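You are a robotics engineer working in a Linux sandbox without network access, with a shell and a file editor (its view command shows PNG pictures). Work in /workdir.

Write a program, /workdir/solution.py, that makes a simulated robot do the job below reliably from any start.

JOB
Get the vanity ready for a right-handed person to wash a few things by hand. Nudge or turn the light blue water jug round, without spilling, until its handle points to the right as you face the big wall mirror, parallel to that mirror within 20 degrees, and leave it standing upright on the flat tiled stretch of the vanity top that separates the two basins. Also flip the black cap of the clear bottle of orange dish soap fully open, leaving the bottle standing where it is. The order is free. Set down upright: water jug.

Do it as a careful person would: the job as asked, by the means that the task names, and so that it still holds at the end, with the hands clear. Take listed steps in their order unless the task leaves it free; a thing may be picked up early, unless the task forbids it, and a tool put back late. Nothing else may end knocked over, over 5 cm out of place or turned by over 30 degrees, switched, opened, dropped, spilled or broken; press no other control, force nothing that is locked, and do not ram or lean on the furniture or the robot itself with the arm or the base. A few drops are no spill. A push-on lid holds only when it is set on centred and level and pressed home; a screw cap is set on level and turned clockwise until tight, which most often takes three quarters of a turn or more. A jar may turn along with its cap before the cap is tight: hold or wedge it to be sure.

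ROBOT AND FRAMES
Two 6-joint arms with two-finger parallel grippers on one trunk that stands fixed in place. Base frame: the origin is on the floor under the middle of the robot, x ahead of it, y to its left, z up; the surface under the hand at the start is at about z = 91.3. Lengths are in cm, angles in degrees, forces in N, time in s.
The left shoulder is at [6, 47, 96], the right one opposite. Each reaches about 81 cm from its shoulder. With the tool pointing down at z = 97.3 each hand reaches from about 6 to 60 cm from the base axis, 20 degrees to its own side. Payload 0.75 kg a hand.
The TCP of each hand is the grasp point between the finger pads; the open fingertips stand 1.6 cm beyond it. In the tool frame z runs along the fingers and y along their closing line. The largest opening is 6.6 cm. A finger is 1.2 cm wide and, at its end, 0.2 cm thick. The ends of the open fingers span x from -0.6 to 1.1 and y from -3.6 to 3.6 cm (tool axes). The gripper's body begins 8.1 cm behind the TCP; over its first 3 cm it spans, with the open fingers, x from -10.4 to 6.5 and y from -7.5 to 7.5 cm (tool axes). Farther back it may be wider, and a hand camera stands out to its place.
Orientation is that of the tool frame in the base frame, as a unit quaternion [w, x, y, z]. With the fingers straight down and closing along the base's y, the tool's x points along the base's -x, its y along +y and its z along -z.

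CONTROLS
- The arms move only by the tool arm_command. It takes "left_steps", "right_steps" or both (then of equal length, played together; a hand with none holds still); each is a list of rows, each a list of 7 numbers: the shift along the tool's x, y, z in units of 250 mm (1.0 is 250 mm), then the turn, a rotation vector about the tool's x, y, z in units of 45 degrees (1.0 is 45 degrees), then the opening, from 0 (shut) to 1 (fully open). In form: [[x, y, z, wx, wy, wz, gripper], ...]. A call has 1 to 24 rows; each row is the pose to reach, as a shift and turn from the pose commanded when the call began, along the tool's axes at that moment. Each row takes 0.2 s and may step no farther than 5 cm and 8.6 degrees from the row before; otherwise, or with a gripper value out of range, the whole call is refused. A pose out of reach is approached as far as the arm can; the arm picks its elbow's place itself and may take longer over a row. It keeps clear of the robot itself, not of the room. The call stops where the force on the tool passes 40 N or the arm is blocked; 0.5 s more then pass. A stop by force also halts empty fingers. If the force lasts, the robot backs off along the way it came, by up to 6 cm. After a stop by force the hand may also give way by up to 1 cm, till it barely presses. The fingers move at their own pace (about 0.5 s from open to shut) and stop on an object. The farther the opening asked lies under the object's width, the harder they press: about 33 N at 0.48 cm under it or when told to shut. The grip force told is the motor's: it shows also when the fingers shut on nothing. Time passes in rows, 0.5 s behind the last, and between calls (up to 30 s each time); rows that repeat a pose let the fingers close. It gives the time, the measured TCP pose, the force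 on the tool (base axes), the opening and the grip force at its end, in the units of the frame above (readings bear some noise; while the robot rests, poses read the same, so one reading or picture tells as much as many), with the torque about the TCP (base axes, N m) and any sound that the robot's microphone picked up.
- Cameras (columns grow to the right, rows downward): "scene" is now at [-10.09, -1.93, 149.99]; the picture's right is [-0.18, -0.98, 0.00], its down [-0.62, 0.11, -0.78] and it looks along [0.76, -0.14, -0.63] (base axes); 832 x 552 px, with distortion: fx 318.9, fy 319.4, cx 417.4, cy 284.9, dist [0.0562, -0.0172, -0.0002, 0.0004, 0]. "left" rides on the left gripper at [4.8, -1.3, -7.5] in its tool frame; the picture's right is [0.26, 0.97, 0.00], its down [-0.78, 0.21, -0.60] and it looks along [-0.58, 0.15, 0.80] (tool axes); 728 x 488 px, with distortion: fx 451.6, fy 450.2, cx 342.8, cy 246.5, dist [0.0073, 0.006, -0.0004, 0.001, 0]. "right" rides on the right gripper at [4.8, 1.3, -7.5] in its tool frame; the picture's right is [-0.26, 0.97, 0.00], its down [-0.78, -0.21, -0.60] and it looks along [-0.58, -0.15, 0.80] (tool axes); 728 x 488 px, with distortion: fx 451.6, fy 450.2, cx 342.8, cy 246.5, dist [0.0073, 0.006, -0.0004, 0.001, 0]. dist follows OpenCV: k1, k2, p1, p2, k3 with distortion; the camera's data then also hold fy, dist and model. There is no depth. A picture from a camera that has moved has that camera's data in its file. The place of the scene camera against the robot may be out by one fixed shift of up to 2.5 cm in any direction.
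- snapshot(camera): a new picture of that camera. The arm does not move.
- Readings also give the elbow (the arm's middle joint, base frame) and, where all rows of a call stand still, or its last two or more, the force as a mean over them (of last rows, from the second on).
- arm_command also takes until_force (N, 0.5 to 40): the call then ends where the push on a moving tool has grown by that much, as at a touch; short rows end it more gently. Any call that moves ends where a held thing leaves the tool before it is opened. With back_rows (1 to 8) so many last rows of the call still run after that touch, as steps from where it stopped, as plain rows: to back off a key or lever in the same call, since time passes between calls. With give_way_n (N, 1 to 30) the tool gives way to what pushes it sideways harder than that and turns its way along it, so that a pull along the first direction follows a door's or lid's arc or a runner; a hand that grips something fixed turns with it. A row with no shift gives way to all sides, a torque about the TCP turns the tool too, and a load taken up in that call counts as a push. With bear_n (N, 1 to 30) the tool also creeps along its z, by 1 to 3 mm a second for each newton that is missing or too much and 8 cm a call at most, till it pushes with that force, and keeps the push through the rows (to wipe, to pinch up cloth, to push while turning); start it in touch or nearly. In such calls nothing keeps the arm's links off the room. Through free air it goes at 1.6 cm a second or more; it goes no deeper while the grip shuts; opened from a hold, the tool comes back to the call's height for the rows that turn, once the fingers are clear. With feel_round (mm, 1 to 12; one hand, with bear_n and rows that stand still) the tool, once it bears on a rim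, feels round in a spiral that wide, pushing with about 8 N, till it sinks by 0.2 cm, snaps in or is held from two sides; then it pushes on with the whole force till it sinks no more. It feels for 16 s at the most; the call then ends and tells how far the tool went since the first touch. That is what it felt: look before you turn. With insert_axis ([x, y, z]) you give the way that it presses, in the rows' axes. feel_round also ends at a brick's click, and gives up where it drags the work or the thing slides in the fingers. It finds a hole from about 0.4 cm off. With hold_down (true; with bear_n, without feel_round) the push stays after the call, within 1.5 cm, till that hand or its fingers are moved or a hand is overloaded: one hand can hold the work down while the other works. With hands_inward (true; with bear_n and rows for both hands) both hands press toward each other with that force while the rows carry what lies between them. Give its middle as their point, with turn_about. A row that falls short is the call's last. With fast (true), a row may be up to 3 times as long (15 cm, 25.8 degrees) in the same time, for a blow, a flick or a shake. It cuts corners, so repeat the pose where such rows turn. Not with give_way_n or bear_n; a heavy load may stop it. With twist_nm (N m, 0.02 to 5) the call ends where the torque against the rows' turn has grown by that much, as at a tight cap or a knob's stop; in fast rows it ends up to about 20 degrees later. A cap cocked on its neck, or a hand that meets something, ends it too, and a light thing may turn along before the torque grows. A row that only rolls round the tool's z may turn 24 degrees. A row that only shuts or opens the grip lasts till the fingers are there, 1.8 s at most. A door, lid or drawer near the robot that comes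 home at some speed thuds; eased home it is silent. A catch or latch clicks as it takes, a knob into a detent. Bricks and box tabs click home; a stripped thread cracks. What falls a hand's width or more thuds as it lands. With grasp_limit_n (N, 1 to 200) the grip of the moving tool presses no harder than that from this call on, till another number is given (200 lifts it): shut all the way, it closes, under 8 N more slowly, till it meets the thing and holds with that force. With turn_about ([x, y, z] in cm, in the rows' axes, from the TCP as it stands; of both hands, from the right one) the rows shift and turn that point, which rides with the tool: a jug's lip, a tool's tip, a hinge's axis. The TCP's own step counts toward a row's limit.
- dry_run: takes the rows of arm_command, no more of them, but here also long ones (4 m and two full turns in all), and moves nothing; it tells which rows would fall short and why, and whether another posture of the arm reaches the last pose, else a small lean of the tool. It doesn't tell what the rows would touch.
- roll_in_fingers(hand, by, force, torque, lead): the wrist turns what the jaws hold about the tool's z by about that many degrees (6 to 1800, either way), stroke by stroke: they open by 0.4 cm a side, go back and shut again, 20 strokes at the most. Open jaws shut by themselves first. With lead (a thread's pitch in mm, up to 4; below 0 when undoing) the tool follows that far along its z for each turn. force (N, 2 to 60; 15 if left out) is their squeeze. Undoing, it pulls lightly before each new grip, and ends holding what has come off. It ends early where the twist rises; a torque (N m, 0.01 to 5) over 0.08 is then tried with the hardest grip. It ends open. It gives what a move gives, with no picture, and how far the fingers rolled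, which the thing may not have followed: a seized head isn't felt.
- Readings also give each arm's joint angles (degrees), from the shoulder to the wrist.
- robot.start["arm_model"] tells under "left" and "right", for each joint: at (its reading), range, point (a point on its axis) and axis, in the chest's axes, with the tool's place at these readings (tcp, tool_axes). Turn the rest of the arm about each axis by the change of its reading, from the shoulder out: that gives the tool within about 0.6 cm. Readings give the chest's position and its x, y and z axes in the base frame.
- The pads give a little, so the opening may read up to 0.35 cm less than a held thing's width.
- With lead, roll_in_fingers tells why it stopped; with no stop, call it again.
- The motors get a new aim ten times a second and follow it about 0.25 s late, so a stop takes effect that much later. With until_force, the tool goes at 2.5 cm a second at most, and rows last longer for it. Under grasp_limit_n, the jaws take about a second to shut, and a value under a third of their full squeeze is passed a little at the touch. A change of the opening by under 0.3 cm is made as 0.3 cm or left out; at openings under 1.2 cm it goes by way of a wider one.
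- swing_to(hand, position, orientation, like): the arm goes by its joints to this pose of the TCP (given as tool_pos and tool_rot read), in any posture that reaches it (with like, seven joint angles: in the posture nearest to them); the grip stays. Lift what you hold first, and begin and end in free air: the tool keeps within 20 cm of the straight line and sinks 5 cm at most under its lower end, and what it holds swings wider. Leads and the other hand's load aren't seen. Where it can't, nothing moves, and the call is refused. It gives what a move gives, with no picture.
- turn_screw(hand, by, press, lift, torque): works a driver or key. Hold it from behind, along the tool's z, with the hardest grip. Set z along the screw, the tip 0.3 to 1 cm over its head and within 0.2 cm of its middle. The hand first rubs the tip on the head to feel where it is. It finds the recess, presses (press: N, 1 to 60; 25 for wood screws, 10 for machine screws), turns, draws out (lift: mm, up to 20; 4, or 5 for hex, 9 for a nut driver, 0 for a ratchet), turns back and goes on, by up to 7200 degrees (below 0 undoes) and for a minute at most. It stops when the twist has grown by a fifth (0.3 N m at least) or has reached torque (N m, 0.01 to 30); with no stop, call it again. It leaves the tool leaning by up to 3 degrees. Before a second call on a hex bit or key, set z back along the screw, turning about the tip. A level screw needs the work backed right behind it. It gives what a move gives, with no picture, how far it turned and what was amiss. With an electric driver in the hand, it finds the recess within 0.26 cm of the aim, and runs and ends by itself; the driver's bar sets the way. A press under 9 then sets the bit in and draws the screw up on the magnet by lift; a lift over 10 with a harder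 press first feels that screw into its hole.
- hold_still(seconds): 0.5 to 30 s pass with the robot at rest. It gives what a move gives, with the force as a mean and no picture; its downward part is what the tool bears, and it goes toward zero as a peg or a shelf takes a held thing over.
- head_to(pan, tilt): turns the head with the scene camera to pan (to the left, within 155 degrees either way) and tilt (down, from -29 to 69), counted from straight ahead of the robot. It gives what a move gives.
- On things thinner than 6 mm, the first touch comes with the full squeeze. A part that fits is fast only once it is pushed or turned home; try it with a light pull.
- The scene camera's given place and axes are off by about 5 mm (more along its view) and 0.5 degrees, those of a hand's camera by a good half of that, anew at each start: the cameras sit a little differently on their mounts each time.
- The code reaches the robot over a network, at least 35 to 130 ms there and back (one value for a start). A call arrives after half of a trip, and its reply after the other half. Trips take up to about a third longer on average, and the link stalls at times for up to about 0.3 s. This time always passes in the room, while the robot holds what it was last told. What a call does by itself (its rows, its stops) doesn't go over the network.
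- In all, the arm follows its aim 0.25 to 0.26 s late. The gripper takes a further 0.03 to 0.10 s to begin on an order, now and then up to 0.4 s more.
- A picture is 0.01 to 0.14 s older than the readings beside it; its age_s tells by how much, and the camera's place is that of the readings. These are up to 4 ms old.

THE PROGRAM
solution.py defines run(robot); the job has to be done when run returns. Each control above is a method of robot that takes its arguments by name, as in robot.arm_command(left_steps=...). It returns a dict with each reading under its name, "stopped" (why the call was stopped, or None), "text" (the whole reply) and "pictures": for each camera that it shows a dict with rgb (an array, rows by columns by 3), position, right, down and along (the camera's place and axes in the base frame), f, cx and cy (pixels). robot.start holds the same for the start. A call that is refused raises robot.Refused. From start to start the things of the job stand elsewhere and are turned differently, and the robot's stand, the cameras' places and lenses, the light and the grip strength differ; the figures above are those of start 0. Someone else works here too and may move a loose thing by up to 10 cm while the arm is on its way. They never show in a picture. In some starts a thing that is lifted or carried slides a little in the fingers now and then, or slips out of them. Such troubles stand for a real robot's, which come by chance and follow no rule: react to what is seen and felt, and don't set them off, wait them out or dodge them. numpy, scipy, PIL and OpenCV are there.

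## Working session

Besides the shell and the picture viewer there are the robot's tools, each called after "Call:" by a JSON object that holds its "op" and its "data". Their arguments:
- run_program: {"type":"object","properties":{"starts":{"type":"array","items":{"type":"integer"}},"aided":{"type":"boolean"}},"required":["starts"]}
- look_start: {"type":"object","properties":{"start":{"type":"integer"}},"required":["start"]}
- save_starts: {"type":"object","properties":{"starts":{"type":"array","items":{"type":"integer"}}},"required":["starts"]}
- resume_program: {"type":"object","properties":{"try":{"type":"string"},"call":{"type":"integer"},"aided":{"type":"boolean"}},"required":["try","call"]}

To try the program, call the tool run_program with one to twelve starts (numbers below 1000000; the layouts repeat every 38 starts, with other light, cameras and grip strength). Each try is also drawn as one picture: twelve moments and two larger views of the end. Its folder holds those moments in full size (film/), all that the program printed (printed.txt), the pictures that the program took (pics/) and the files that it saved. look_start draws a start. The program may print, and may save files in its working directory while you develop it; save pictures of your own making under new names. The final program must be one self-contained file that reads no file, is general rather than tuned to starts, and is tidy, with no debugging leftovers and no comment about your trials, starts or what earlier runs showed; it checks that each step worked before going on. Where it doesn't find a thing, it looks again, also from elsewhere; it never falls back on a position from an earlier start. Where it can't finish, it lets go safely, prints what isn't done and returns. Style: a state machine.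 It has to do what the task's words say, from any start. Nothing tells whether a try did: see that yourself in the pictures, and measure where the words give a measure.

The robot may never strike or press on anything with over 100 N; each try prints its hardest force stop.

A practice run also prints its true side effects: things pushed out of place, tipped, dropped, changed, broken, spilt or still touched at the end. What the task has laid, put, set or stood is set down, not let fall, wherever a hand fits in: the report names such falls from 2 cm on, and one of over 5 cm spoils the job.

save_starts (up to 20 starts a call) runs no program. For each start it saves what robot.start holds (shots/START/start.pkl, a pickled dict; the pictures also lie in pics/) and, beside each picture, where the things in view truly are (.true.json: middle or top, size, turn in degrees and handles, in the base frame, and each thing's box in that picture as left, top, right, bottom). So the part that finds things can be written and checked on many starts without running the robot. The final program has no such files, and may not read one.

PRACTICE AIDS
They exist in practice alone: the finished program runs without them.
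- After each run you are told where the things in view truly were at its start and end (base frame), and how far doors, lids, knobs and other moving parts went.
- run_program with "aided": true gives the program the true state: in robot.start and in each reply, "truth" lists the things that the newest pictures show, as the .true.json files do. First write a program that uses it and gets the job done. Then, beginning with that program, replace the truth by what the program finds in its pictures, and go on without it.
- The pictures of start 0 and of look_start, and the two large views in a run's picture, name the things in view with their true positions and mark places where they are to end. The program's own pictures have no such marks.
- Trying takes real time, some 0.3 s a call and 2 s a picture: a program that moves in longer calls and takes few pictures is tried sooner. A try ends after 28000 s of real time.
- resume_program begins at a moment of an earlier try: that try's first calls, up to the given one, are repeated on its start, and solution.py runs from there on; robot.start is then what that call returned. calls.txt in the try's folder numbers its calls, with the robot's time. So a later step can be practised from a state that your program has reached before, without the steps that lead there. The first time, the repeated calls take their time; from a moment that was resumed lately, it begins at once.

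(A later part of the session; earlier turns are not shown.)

View /workdir/view/sheet0.png

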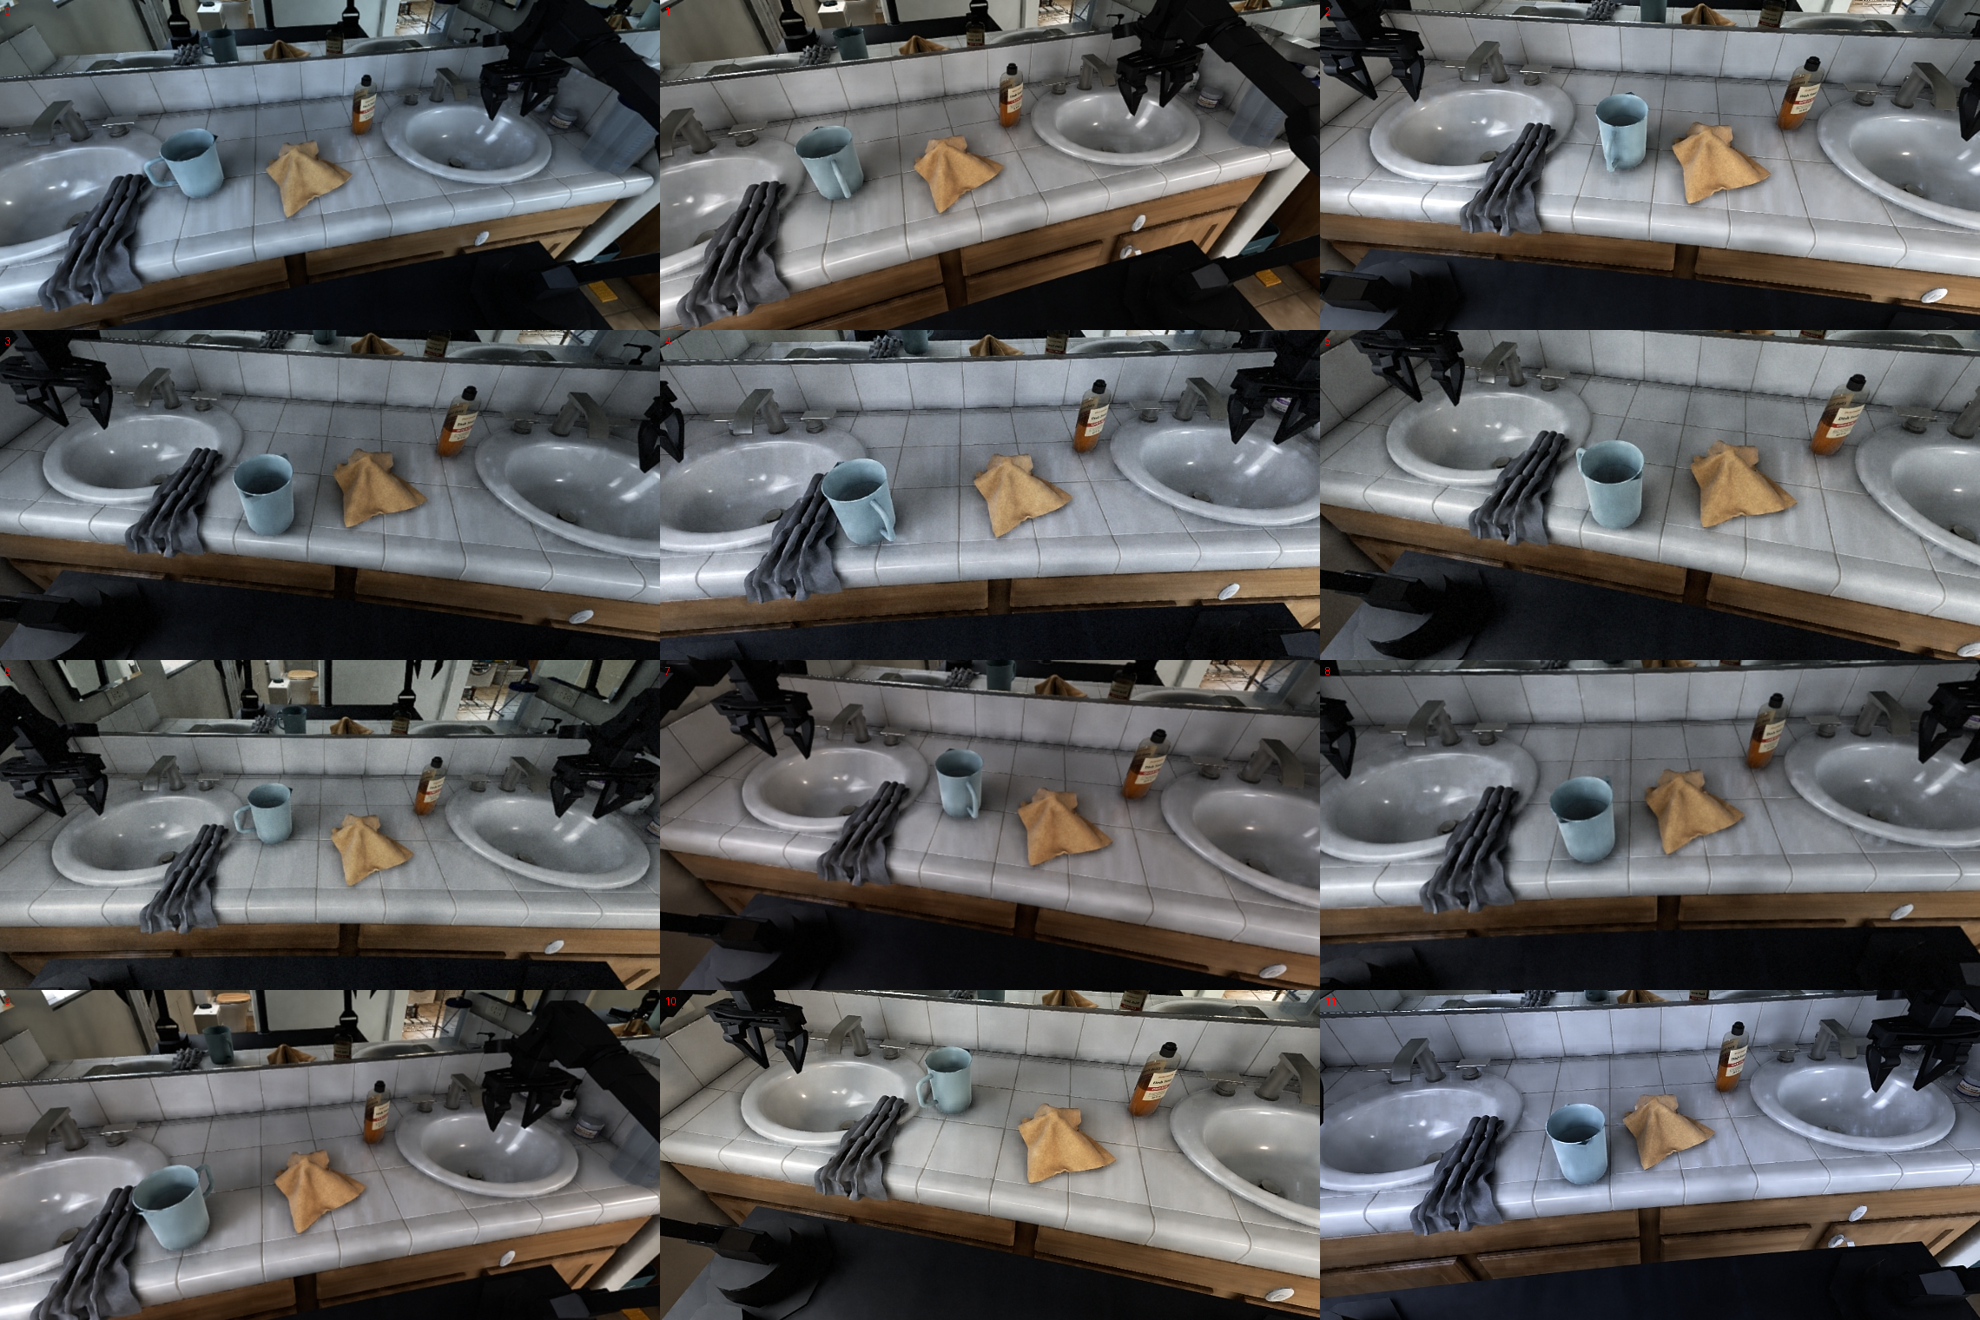

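Call:
{"op": "look_start", "data": {"start": 15}}

```text
time_s: 0.0
left_tool_pos: [30.06, 47.0, 115.78]
left_tool_rot: [-0.004, -0.002, 1.0, 0.0]
left_wrist_force: [-0.2, 0.5, 0.7]
left_torque: [0.03, 0.0, -0.04]
left_grip_width: 6.59
left_grasp_force: 0.0
left_joint angles: [0.0, -19.2, 0.0, 90.8, 0.0, 108.8, 0.2]
left_elbow: [1.81, 47.02, 126.3]
right_tool_pos: [29.3, -29.93, 123.66]
right_tool_rot: [-0.001, 0.0, 1.0, -0.001]
right_wrist_force: [-0.4, 0.0, 0.8]
right_torque: [0.02, -0.05, 0.01]
right_grip_width: 6.59
right_grasp_force: 0.1
right_joint angles: [36.2, -2.8, 0.0, 57.5, 0.0, 125.5, 36.1]
right_elbow: [9.6, -44.39, 126.32]
chest position: [-0.01, 0.0, 96.0]
chest axes: [[1.0, 0.0, 0.0], [0.0, 1.0, 0.0], [0.0, 0.0, 1.0]]
head pan, tilt: [-3.2, 50.6]
pictures: runs/003_start15/pics/000_scene.png, runs/003_start15/pics/000_right.png, runs/003_start15/pics/000_left.png
```

```bash
cd /workdir; python3 -c "
from PIL import Image, ImageDraw
import json
W=Image.new('RGB',(1600,1000))
for i,s in enumerate([37,33,13,31,4,5,29,23]):
    T={t['name']:t for t in json.load(open(f'shots/{s}/pics/000_scene.true.json'))['things']}
    im=Image.open(f'shots/{s}/pics/000_scene.png')
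    b=T['water jug']['box'];cx=(b[0]+b[2])//2;cy=(b[1]+b[3])//2
    W.paste(im.crop((cx-80,cy-80,cx+80,cy+80)).resize((400,400),Image.LANCZOS),((i%4)*400,(i//4)*400))
    b=T['dish soap bottle lid']['box'];cx=(b[0]+b[2])//2;cy=(b[1]+b[3])//2
    W.paste(im.crop((cx-20,cy-15,cx+20,cy+25)).resize((200,200),Image.LANCZOS),(i*200,800))
W.save('view/a.png')
"
```

```text
(no output)
```

View /workdir/view/a.png

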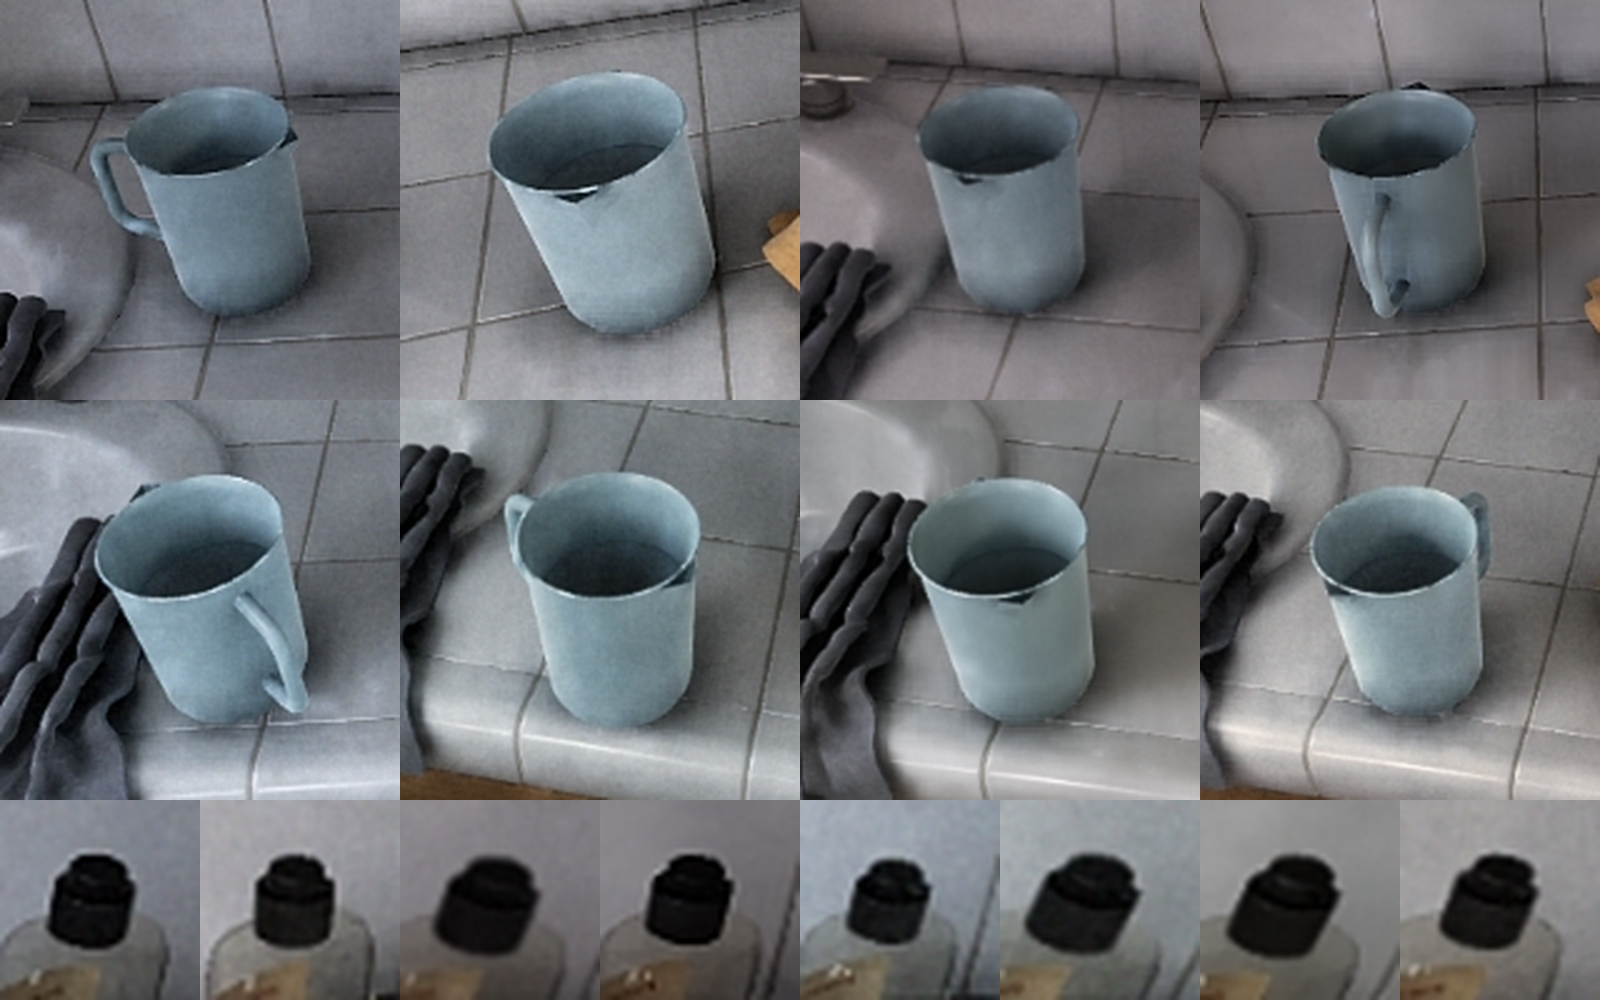

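View /workdir/runs/003_start15/pics/000_scene.png

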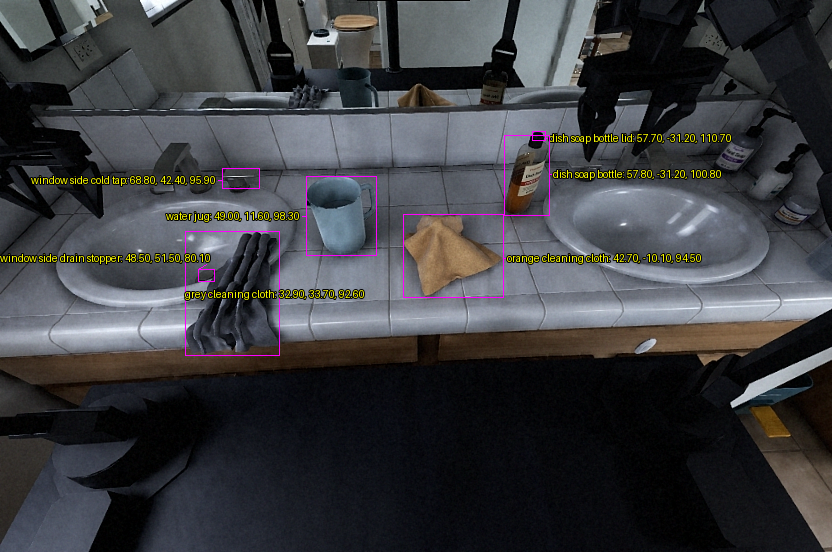

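```bash
mkdir -p /workdir/dev && cd /workdir/dev && cat > base.py <<'EOF'
import math, pickle
import numpy as np, cv2
from scipy.spatial.transform import Rotation as Rot

UP = np.array([0., 0., 1.])
def unit(v):
    v = np.asarray(v, float); return v / np.linalg.norm(v)
def q2R(q): return Rot.from_quat([q[1], q[2], q[3], q[0]]).as_matrix()
def R2q(R):
    q = Rot.from_matrix(R).as_quat(); return [float(q[3]), float(q[0]), float(q[1]), float(q[2])]
def rotv(axis, deg): return Rot.from_rotvec(unit(axis) * math.radians(deg)).as_matrix()
def hdir(deg): return np.array([math.cos(math.radians(deg)), math.sin(math.radians(deg)), 0.])
def tool_frame(heading, lean, roll=0.):
    """fingers down, leaned by `lean` toward `heading`, rolled about own z"""
    down = np.diag([-1., 1., -1.])
    return rotv(UP, heading) @ rotv([0, 1, 0], -lean) @ down @ rotv(UP, roll)
def angle(Ra, Rb): return math.degrees(np.linalg.norm(Rot.from_matrix(Ra.T @ Rb).as_rotvec()))
np.set_printoptions(precision=2, suppress=True, linewidth=200)

LOG = []
class Arm:
    def __init__(s, robot, side, r=None):
        s.robot, s.side = robot, side
        s.read(r or robot.start)
        s.cp, s.cR = s.p.copy(), s.R.copy()
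        s.grip = min(1., s.width / 6.6)
    def read(s, r):
        s.r = r
        s.p = np.array(r[s.side + '_tool_pos'], float); s.R = q2R(r[s.side + '_tool_rot'])
        s.width = r[s.side + '_grip_width']; s.force = np.array(r[s.side + '_wrist_force'])
        s.q = np.array(r[s.side + '_joint angles'])
    def path(s, poses, **kw):
        for i in range(0, len(poses), 24):
            rows = []
            for p, R, g in poses[i:i + 24]:
                rows.append([float(x) for x in list(s.cR.T @ (p - s.cp) / 25) + list(np.degrees(Rot.from_matrix(s.cR.T @ R).as_rotvec()) / 45) + [g]])
            r = s.robot.arm_command(**{s.side + '_steps': rows}, **kw)
            s.read(r)
            s.cp, s.cR, s.grip = poses[i:i + 24][-1]
            if r['stopped']:
                print('STOPPED', r['stopped']); s.cp, s.cR = s.p.copy(), s.R.copy(); break
        return r
    def line(s, p, R=None, g=None, step=3., turn=7., hold=0):
        p = np.asarray(p, float); R = s.cR if R is None else R; g = s.grip if g is None else g
        rv = Rot.from_matrix(s.cR.T @ R).as_rotvec()
        n = max(1, math.ceil(np.linalg.norm(p - s.cp) / step), math.ceil(math.degrees(np.linalg.norm(rv)) / turn))
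        ps = [(s.cp + (p - s.cp) * k / n, s.cR @ Rot.from_rotvec(rv * k / n).as_matrix(), g) for k in range(1, n + 1)]
        return ps + [ps[-1]] * hold
    def move(s, p, R=None, g=None, step=3., turn=7., hold=0, **kw):
        return s.path(s.line(p, R, g, step, turn, hold), **kw)
    def show(s, tag=''):
        print(tag, 't', s.r['time_s'], 'p', s.p, 'p-cmd', s.p - s.cp, 'rot err', np.degrees(Rot.from_matrix(s.R @ s.cR.T).as_rotvec()), 'q', s.q, 'F', s.force, 'w', s.width)
def truth(r, name):
    t = r.get('truth')
    if t is None: return None
    if isinstance(t, dict): t = t.get('things', t)
    for x in t:
        if x['name'] == name: return x
def snap(robot, cam, tag=None):
    r = robot.snapshot(camera=cam)
    LOG.append((tag, r))
    return r
def dump():
    pickle.dump(LOG, open('log.pkl', 'wb'))
EOF
cat > e1.py <<'EOF'
def run(robot):
    print([a for a in dir(robot) if not a.startswith('_')])
    print(robot.start['truth'])
    lid = truth(robot.start, 'dish soap bottle lid')
    c = np.array(lid['centre'])
    A = Arm(robot, 'right')
    u = hdir(28)
    R = tool_frame(28, 30)
    r = A.move(c - 14 * u + 6 * UP, R); A.show('a'); print(r['text']); print(r.keys(), r['pictures'].keys())
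    r = snap(robot, 'right', 'a'); print(r['text'])
    R = tool_frame(28, 45)
    A.move(c - 4 * u + 3 * UP, R); A.show('b'); snap(robot, 'right', 'b'); snap(robot, 'scene', 'b')
    R = tool_frame(28, 60)
    A.move(c - 3 * u + 1.5 * UP, R); A.show('c'); snap(robot, 'right', 'c')
    R = tool_frame(28, 30)
    A.move(c - 2 * u + 4 * UP, R); A.show('d'); snap(robot, 'right', 'd')
    A.move(c - 8 * u + 4 * UP, R)
    v = hdir(-15); R = tool_frame(-15, 60)
    A.move(c - 4 * v + 2 * UP, R); A.show('e'); snap(robot, 'right', 'e')
    v = hdir(-15); R = tool_frame(-15, 60)
    A.move(c - 8 * v + 2 * UP, R, g=0, hold=3); A.show('f'); snap(robot, 'right', 'f')
    v = hdir(80); R = tool_frame(80, 60)
    A.move(c - 8 * u + 4 * UP, tool_frame(28, 60), g=1)
    A.move(c - 4 * v + 2 * UP, R); A.show('g'); snap(robot, 'right', 'g'); snap(robot, 'scene', 'g')
    dump()
EOF
cat base.py e1.py > ../solution.py
```

```text
(no output)
```

Call:
{"op": "run_program", "data": {"starts": [0], "aided": true}}

```text
start 0: the program ran to its end; ended at 17 s after 18 calls; force stops 0; side effects: none; picture: runs/004_start0/film.png
truly, at the start (base frame, cm): water jug middle [43.4, 22.8, 98.3], turned 104.0 degrees; dish soap bottle lid middle [57.7, -26.2, 110.7], turned to -0.0 degrees (shut 0.0, open 150.0); grey cleaning cloth middle [32.9, 38.7, 92.6], its own corners [[22.5, 30.3, 86.7], [47.0, 33.9, 93.3], [46.7, 41.8, 89.5], [21.3, 46.4, 87.4]], 36% lying open; dish soap bottle middle [57.8, -26.2, 100.8], turned -62.0 degrees; window side drain stopper middle [48.5, 56.5, 80.1], slid to 0.0 (shut 0.0, open 0.8); doorway side drain stopper middle [48.5, -58.0, 80.1], slid to 0.0 (shut 0.0, open 0.8); measuring tub lid middle [32.4, -88.8, 111.8],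 turned -60.0 degrees; doorway side hot tap middle [68.8, -47.1, 95.9], turned to 0.0 degrees (shut 0.0, open 80.0); window side cold tap middle [68.8, 47.4, 95.9], turned to 0.0 degrees (shut 0.0, open 80.0); measuring tub middle [32.4, -88.8, 101.3], turned -60.0 degrees
truly, at the end (base frame, cm): water jug middle [43.4, 22.8, 98.3], turned 104.0 degrees; dish soap bottle lid middle [57.7, -26.2, 110.7], turned to -0.0 degrees (shut 0.0, open 150.0); dish soap bottle middle [57.8, -26.2, 100.8], turned -62.0 degrees; grey cleaning cloth middle [32.9, 38.7, 92.6], its own corners [[22.5, 30.3, 86.7], [47.0, 33.9, 93.3], [46.7, 41.8, 89.5], [21.3, 46.4, 87.4]], 36% lying open; doorway side hot tap middle [68.8, -47.1, 95.9], turned to 0.0 degrees (shut 0.0, open 80.0); orange cleaning cloth middle [42.7, -5.1, 94.5], its own corners [[39.4, -18.4, 91.6], [54.2, -6.1, 91.6], [48.4, 3.9, 91.6], [29.4, 0.0, 91.6]], 57% lying open; window side drain stopper middle [48.5, 56.5, 80.1], slid to 0.0 (shut 0.0, open 0.8); doorway side drain stopper middle [48.5, -58.0, 80.1], slid to 0.0 (shut 0.0, open 0.8); window side cold tap middle [68.8, 47.4, 95.9], turned to 0.0 degrees (shut 0.0, open 80.0); doorway side cold tap middle [68.8, -68.9, 95.9], turned to 0.0 degrees (shut 0.0, open 80.0)
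truly, parts that move: dish soap bottle lid turns from 0 (shut) to 150 (open) degrees: -0 at the start, -0 to -0 on the way, -0 at the end; window side drain stopper slides from 0 (shut) to 8 (open) mm: 0 at the start, 0 to 0 on the way, 0 at the end; doorway side drain stopper slides from 0 (shut) to 8 (open) mm: 0 at the start, 0 to 0 on the way, 0 at the end; doorway side hot tap turns from 0 (shut) to 80 (open) degrees: 0 at the start, 0 to 0 on the way, 0 at the end; window side cold tap turns from 0 (shut) to 80 (open) degrees: 0 at the start, 0 to 0 on the way, 0 at the end; doorway side drain lift rod slides from 0 (shut) to 24 (open) mm: -0 at the start, -0 to -0 on the way, -0 at the end; doorway side cold tap turns from 0 (shut) to 80 (open) degrees: 0 at the start, 0 to 0 on the way, 0 at the end
 [32.4, -88.8, 101.3], 'size': [11.4, 10.8, 20.0], 'yaw': -60.0, 'tilt': 0, 'foot_top_z': [91.3, 111.3]}]
a t 2.0 p [ 44.94 -33.05 116.51] p-cmd [-0.4  -0.28 -0.19] rot err [-0.52  0.77 -0.41] q [ 17.4  -6.2   0.   81.7   4.9  75.8 -10.2] F [-12.5  -3.7  -8.9] w 6.61
time_s: 2.0
left_tool_pos: [30.04, 47.05, 115.85]
left_tool_rot: [-0.003, 0.001, 1.0, -0.001]
left_wrist_force: [-0.7, -0.7, -2.3]
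left_torque: [0.03, -0.24, 0.06]
left_grip_width: 6.61
left_grasp_force: 0.0
left_joint angles: [-0.1, -19.3, 0.0, 90.8, 0.1, 108.9, -0.2]
left_elbow: [1.7, 47.01, 126.3]
right_tool_pos: [44.94, -33.05, 116.51]
right_tool_rot: [0.244, -0.231, 0.94, 0.059]
right_wrist_force: [-12.5, -3.7, -8.9]
right_torque: [-0.2, 0.35, 0.0]
right_grip_width: 6.61
right_grasp_force: 0.1
right_joint angles: [17.4, -6.2, 0.0, 81.7, 4.9, 75.8, -10.2]
right_elbow: [8.6, -46.2, 126.52]
right joints allow a turn about the tool's z of: [180.0, -160.0]
chest position: [-0.0, 0.01, 96.0]
chest axes: [[1.0, 0.0, 0.0], [0.0, 1.0, 0.0], [0.0, 0.0, 1.0]]
head pan, tilt: [-10.3, 39.0]
dict_keys(['stopped', 'text', 'time_s', 'left_tool_pos', 'left_tool_rot', 'left_wrist_force', 'left_torque', 'left_grip_width', 'left_grasp_force', 'left_joint angles', 'left_elbow', 'right_tool_pos', 'right_tool_rot', 'right_wrist_force', 'right_torque', 'right_grip_width', 'right_grasp_force', 'right_joint angles', 'right_elbow', "right joints allow a turn about the tool's z of", 'chest position', 'chest axes', 'head pan, tilt', 'truth', 'pictures']) dict_keys([])
taken
b t 3.5 p [ 53.89 -28.38 113.51] p-cmd [-0.28 -0.3  -0.19] rot err [-0.82  0.75 -0.2 ] q [ 19.    3.4   0.   82.3   7.6  50.9 -11.6] F [-12.9  -5.8  -5.9] w 6.61
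c t 5.1 p [ 55.49 -27.33 110.69] p-cmd [ 0.44  0.28 -1.51] rot err [-1.16  1.72  0.33] q [ 18.7   1.7   0.   96.9  19.3  25.1 -22.9] F [17.1  6.8  4.4] w 6.61
d t 6.8 p [ 55.88 -27.34 114.52] p-cmd [-0.05 -0.2  -0.18] rot err [-0.27 -0.03 -0.17] q [20.1 18.6  0.  53.3  3.7 78.5 -7.6] F [-19.7  -7.6 -12.7] w 6.61
e t 10.2 p [ 53.63 -25.33 112.36] p-cmd [-0.21 -0.17 -0.34] rot err [-0.05  0.77  0.32] q [ 40.1   9.1   0.   85.  -56.1  58.1  73.9] F [-11.9 -12.5  -5.7] w 6.61
f t 11.9 p [ 50.52 -23.73 111.11] p-cmd [ 0.55  0.4  -1.59] rot err [-1.25  1.29 -0.02] q [ 44.9   7.5   0.   89.3 -58.4  61.5  78.6] F [14.4 12.2  1.6] w 0.0
g t 16.3 p [ 56.84 -30.07 112.7 ] p-cmd [-0.17  0.07  0.  ] rot err [-0.28  0.42 -0.26] q [  0.   24.6   0.   61.5  58.7  83.3 -81.1] F [-20.7   1.3  -8.2] w 6.61
```

```bash
cd /workdir; ls -R runs/004_start0 | head -50; head -c 600 runs/004_start0/printed.txt; cat runs/004_start0/calls.txt | cut -c1-200 | head -30
```

```text
runs/004_start0:
calls.txt
film
film.png
log.pkl
pics
printed.txt
solution.py

runs/004_start0/film:
00_0s.png
01_0s.png
02_4s.png
03_4s.png
04_10s.png
05_10s.png
06_16s.png
07_16s.png
08_17s.png
09_17s.png
10_17s.png
11_17s.png

runs/004_start0/pics:
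000_left.json
000_left.png
000_right.json
000_right.png
000_scene.json
000_scene.png
002_right.json
002_right.png
004_right.json
004_right.png
005_scene.json
005_scene.png
007_right.json
007_right.png
009_right.json
009_right.png
013_right.json
013_right.png
015_right.json
015_right.png
019_right.json
019_right.png
020_scene.json
020_scene.png
['Refused', 'start']
[{'name': 'water jug', 'centre': [43.4, 22.8, 98.3], 'size': [15.9, 10.8, 14.1], 'yaw': 104.0, 'tilt': 0, 'foot_top_z': [91.3, 105.4]}, {'name': 'dish soap bottle lid', 'centre': [57.7, -26.2, 110.7], 'handles': [[56.6, -26.9, 110.9]], 'moves': 'turns', 'axis': [-0.47, 0.88, 0.0], 'pivot': [58.9, -25.6, 110.4], 'now': -0.0, 'shut_open': [0.0, 150.0]}, {'name': 'grey cleaning cloth', 'centre': [32.9, 38.7, 92.6], 'corners': [[21.3, 46.4, 87.4], [22.6, 30.2, 87.7], [47.0, 33.9, 93.3], [46.7, 41.8, 89.5]], 'top_z': 95.2, 'own_corners': [[22.5, 30.3, 86.7], [47.0, 33.9, 93.3],1 2.0 s arm_command
2 2.1 s snapshot
3 3.5 s arm_command
4 3.6 s snapshot
5 3.8 s snapshot
6 5.1 s arm_command
7 5.2 s snapshot
8 6.8 s arm_command
9 6.8 s snapshot
10 8.1 s arm_command
11 10.2 s arm_command
12 10.3 s snapshot
13 11.9 s arm_command
14 12.0 s snapshot
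15 14.0 s arm_command
16 16.3 s arm_command
17 16.4 s snapshot
18 16.5 s snapshot
```

View /workdir/runs/004_start0/film.png

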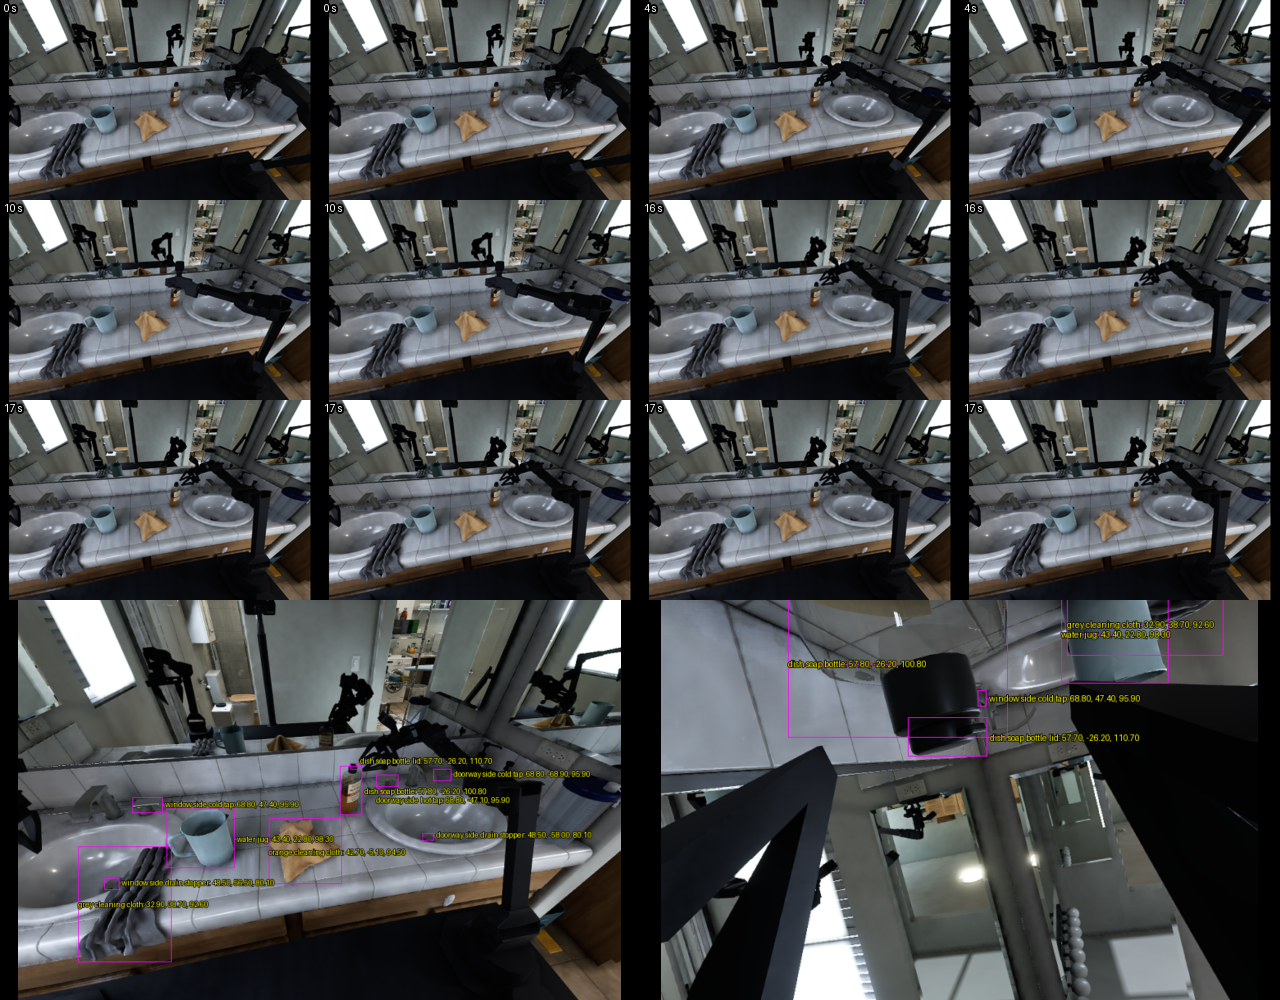

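```bash
cd /workdir; cat > dev/sheet.py <<'EOF'
import sys
from PIL import Image, ImageDraw
def sheet(files,out,cols=3,w=660,rot=False,crop=None):
    ims=[]
    for f in files:
        im=Image.open(f).convert('RGB')
        if crop: im=im.crop(crop)
        if rot: im=im.rotate(180)
        im=im.resize((w,int(w*im.height/im.width)),Image.LANCZOS)
        ImageDraw.Draw(im).text((4,4),f.split('/')[-1],fill='red'); ims.append(im)
    h=max(i.height for i in ims)
    W=Image.new('RGB',(cols*w,h*((len(ims)+cols-1)//cols)))
    for k,im in enumerate(ims): W.paste(im,((k%cols)*w,(k//cols)*h))
    W.save(out)
if __name__=='__main__':
    import argparse
    p=argparse.ArgumentParser();p.add_argument('f',nargs='+');p.add_argument('-c',type=int,default=3);p.add_argument('-w',type=int,default=500);p.add_argument('-r',action='store_true');p.add_argument('--crop',type=int,nargs=4);p.add_argument('-o',default='/workdir/view/a.png')
    a=p.parse_args();sheet(a.f,a.o,a.c,a.w,a.r,a.crop)
EOF
python3 dev/sheet.py -r -w 600 runs/004_start0/pics/0{02,04,07,09,13,15}_right.png
```

```text
(no output)
```

View /workdir/view/a.png

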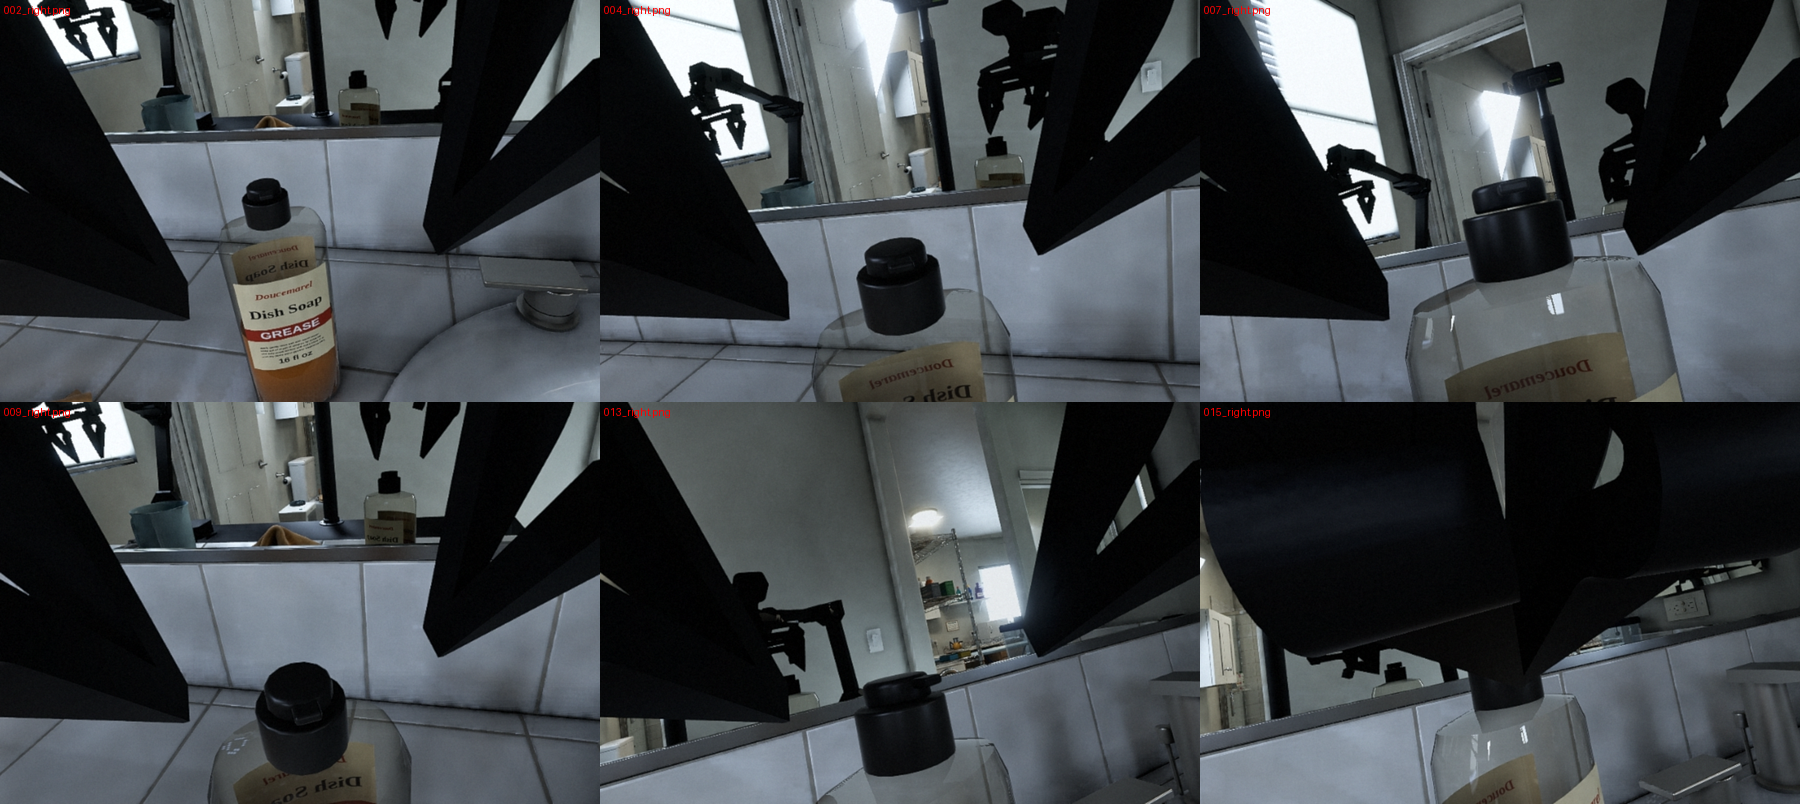

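```bash
cd /workdir; python3 -c "
from PIL import Image
import numpy as np
W=Image.new('RGB',(1500,1000))
for i,(n,c) in enumerate([('004',(364,345)),('007',(385,275)),('009',(365,375)),('013',(368,385)),('019',(392,355)),('002',(325,245))]):
    im=Image.open(f'runs/004_start0/pics/{n}_right.png').convert('RGB').rotate(180)
    im=im.crop((c[0]-85,c[1]-85,c[0]+85,c[1]+85))
    a=(np.asarray(im)/255.)**0.5*255
    W.paste(Image.fromarray(a.astype('uint8')).resize((500,500),Image.LANCZOS),((i%3)*500,(i//3)*500))
W.save('view/a.png')
"
```

```text
(no output)
```

View /workdir/view/a.png

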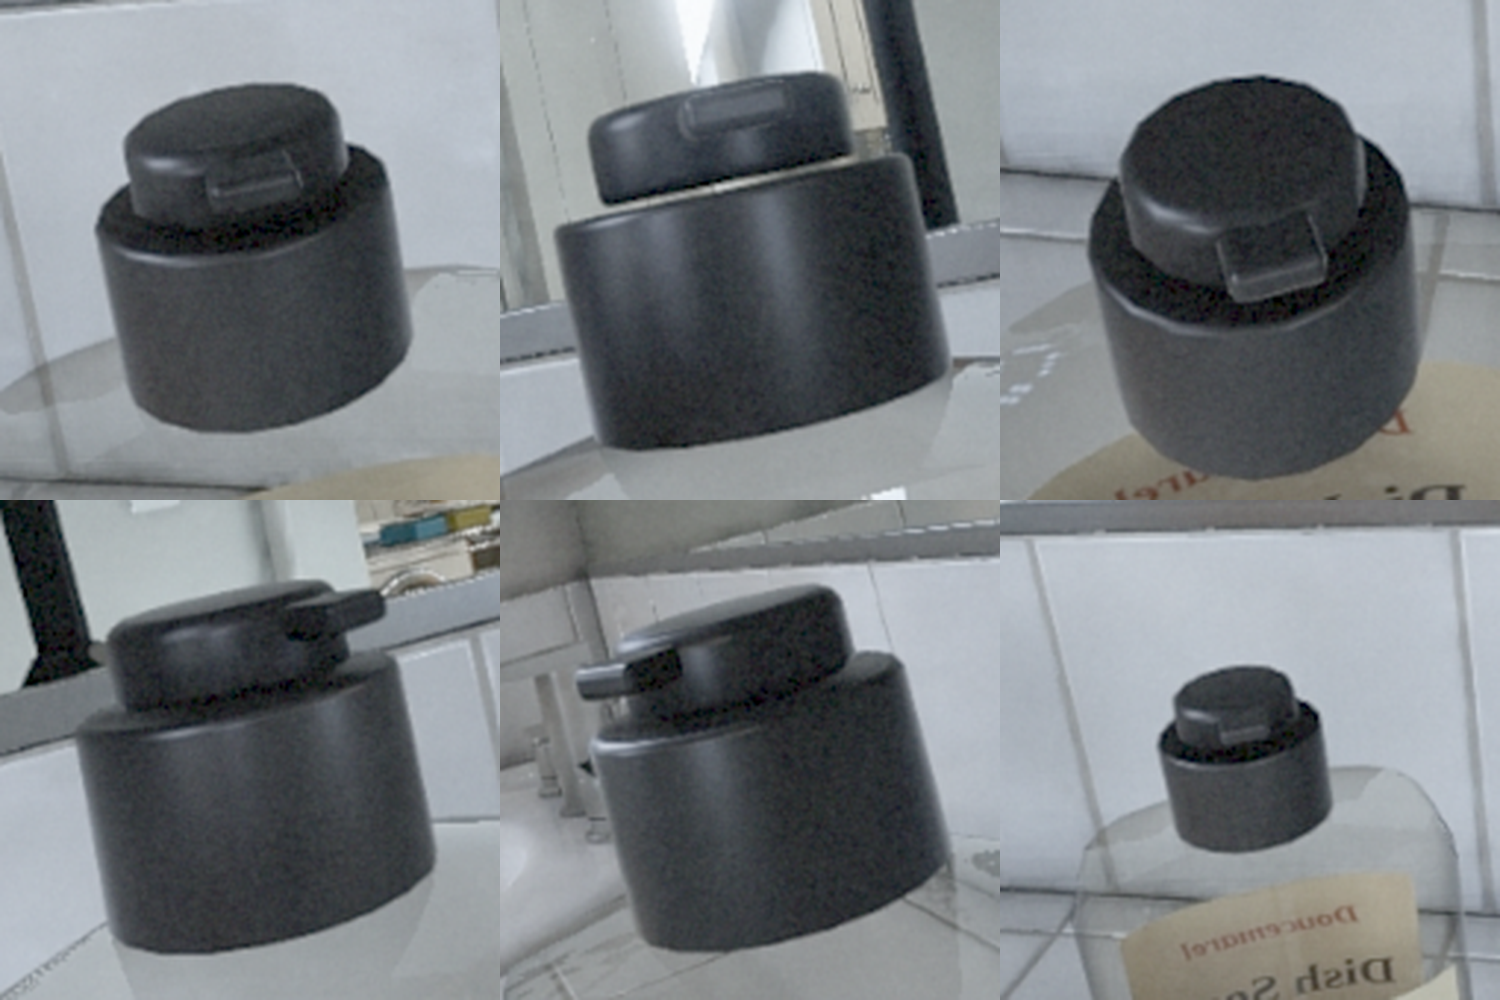

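```bash
cd /workdir/dev; cat >> base.py <<'EOF'

class Cam:
    def __init__(s, pic):
        s.rgb = pic['rgb']; s.pos = np.array(pic['position'], float)
        M = np.array([pic['right'], pic['down'], pic['along']], float).T
        U, _, V = np.linalg.svd(M); s.R = U @ V
        s.K = np.array([[pic['f'], 0, pic['cx']], [0, pic.get('fy', pic['f']), pic['cy']], [0, 0, 1.]])
        s.dist = np.array(pic.get('dist', [0] * 5), float)
    def project(s, P):
        Q = (np.asarray(P, float).reshape(-1, 3) - s.pos) @ s.R
        x, y = Q[:, 0] / Q[:, 2], Q[:, 1] / Q[:, 2]
        k1, k2, p1, p2, k3 = s.dist; r2 = x * x + y * y
        k = 1 + r2 * (k1 + r2 * (k2 + r2 * k3))
        xd = x * k + 2 * p1 * x * y + p2 * (r2 + 2 * x * x); yd = y * k + p1 * (r2 + 2 * y * y) + 2 * p2 * x * y
        return np.stack([s.K[0, 0] * xd + s.K[0, 2], s.K[1, 1] * yd + s.K[1, 2]], 1)
    def rays(s, uv):
        n = cv2.undistortPoints(np.asarray(uv, float).reshape(-1, 1, 2), s.K, s.dist).reshape(-1, 2)
        return np.c_[n, np.ones(len(n))] @ s.R.T
    def on_plane(s, uv, z):
        d = s.rays(uv); return s.pos + d * ((z - s.pos[2]) / d[:, 2])[:, None]
EOF
cat > t1.py <<'EOF'
from base import *
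from PIL import Image
tiles=[]
for s in range(8):
    d=pickle.load(open(f'../shots/{s}/start.pkl','rb'))
    for side in ['right']:
        c=Cam(d['pictures'][side]); p=np.array(d[side+'_tool_pos']);R=q2R(d[side+'_tool_rot'])
        print(s,side,R.T@(c.pos-p),np.round((R.T@c.R).T.ravel(),3),c.K[0,0],c.K[0,2],c.K[1,2],c.rgb.shape)
        im=((c.rgb/255.)**0.5*255).astype('uint8')
        for sy in (-1,1):
            P=np.array([[-.6,sy*3.3,1.6],[.6,sy*3.3,1.6],[.6,sy*3.5,1.6],[-.6,sy*3.5,1.6]])@R.T+p
            uv=c.project(P); m=uv.mean(0).astype(int)
            t=cv2.resize(im[m[1]-50:m[1]+50,m[0]-50:m[0]+50],None,fx=3,fy=3,interpolation=cv2.INTER_CUBIC)
            cv2.polylines(t,[((uv-m+50.5)*3).astype(np.int32)],True,(255,0,0),1)
            tiles.append(t)
Image.fromarray(np.vstack([np.hstack(tiles[i:i+4]) for i in range(0,16,4)])).save('../view/a.png')
EOF
python3 t1.py
```

```text
0 right [ 4.73  1.28 -7.54] [-0.26  0.97  0.   -0.78 -0.2  -0.6  -0.58 -0.15  0.8 ] 451.6 342.8 246.5 (488, 728, 3)
1 right [ 4.84  1.22 -7.52] [-0.26  0.97  0.   -0.78 -0.2  -0.6  -0.58 -0.15  0.8 ] 451.6 342.8 246.5 (488, 728, 3)
2 right [ 4.85  1.21 -7.51] [-0.26  0.97  0.   -0.78 -0.2  -0.6  -0.58 -0.15  0.8 ] 451.6 342.8 246.5 (488, 728, 3)
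3 right [ 4.83  1.21 -7.5 ] [-0.26  0.97  0.   -0.78 -0.2  -0.6  -0.58 -0.15  0.8 ] 451.6 342.8 246.5 (488, 728, 3)
4 right [ 4.89  1.27 -7.52] [-0.26  0.97  0.   -0.78 -0.21 -0.6  -0.58 -0.15  0.8 ] 451.6 342.8 246.5 (488, 728, 3)
5 right [ 4.75  1.3  -7.52] [-0.26  0.97  0.   -0.77 -0.2  -0.6  -0.58 -0.15  0.8 ] 451.6 342.8 246.5 (488, 728, 3)
6 right [ 4.87  1.31 -7.52] [-0.26  0.97 -0.   -0.78 -0.21 -0.59 -0.57 -0.15  0.8 ] 451.6 342.8 246.5 (488, 728, 3)
7 right [ 4.87  1.37 -7.52] [-0.25  0.97  0.   -0.78 -0.2  -0.6  -0.58 -0.15  0.8 ] 451.6 342.8 246.5 (488, 728, 3)
```

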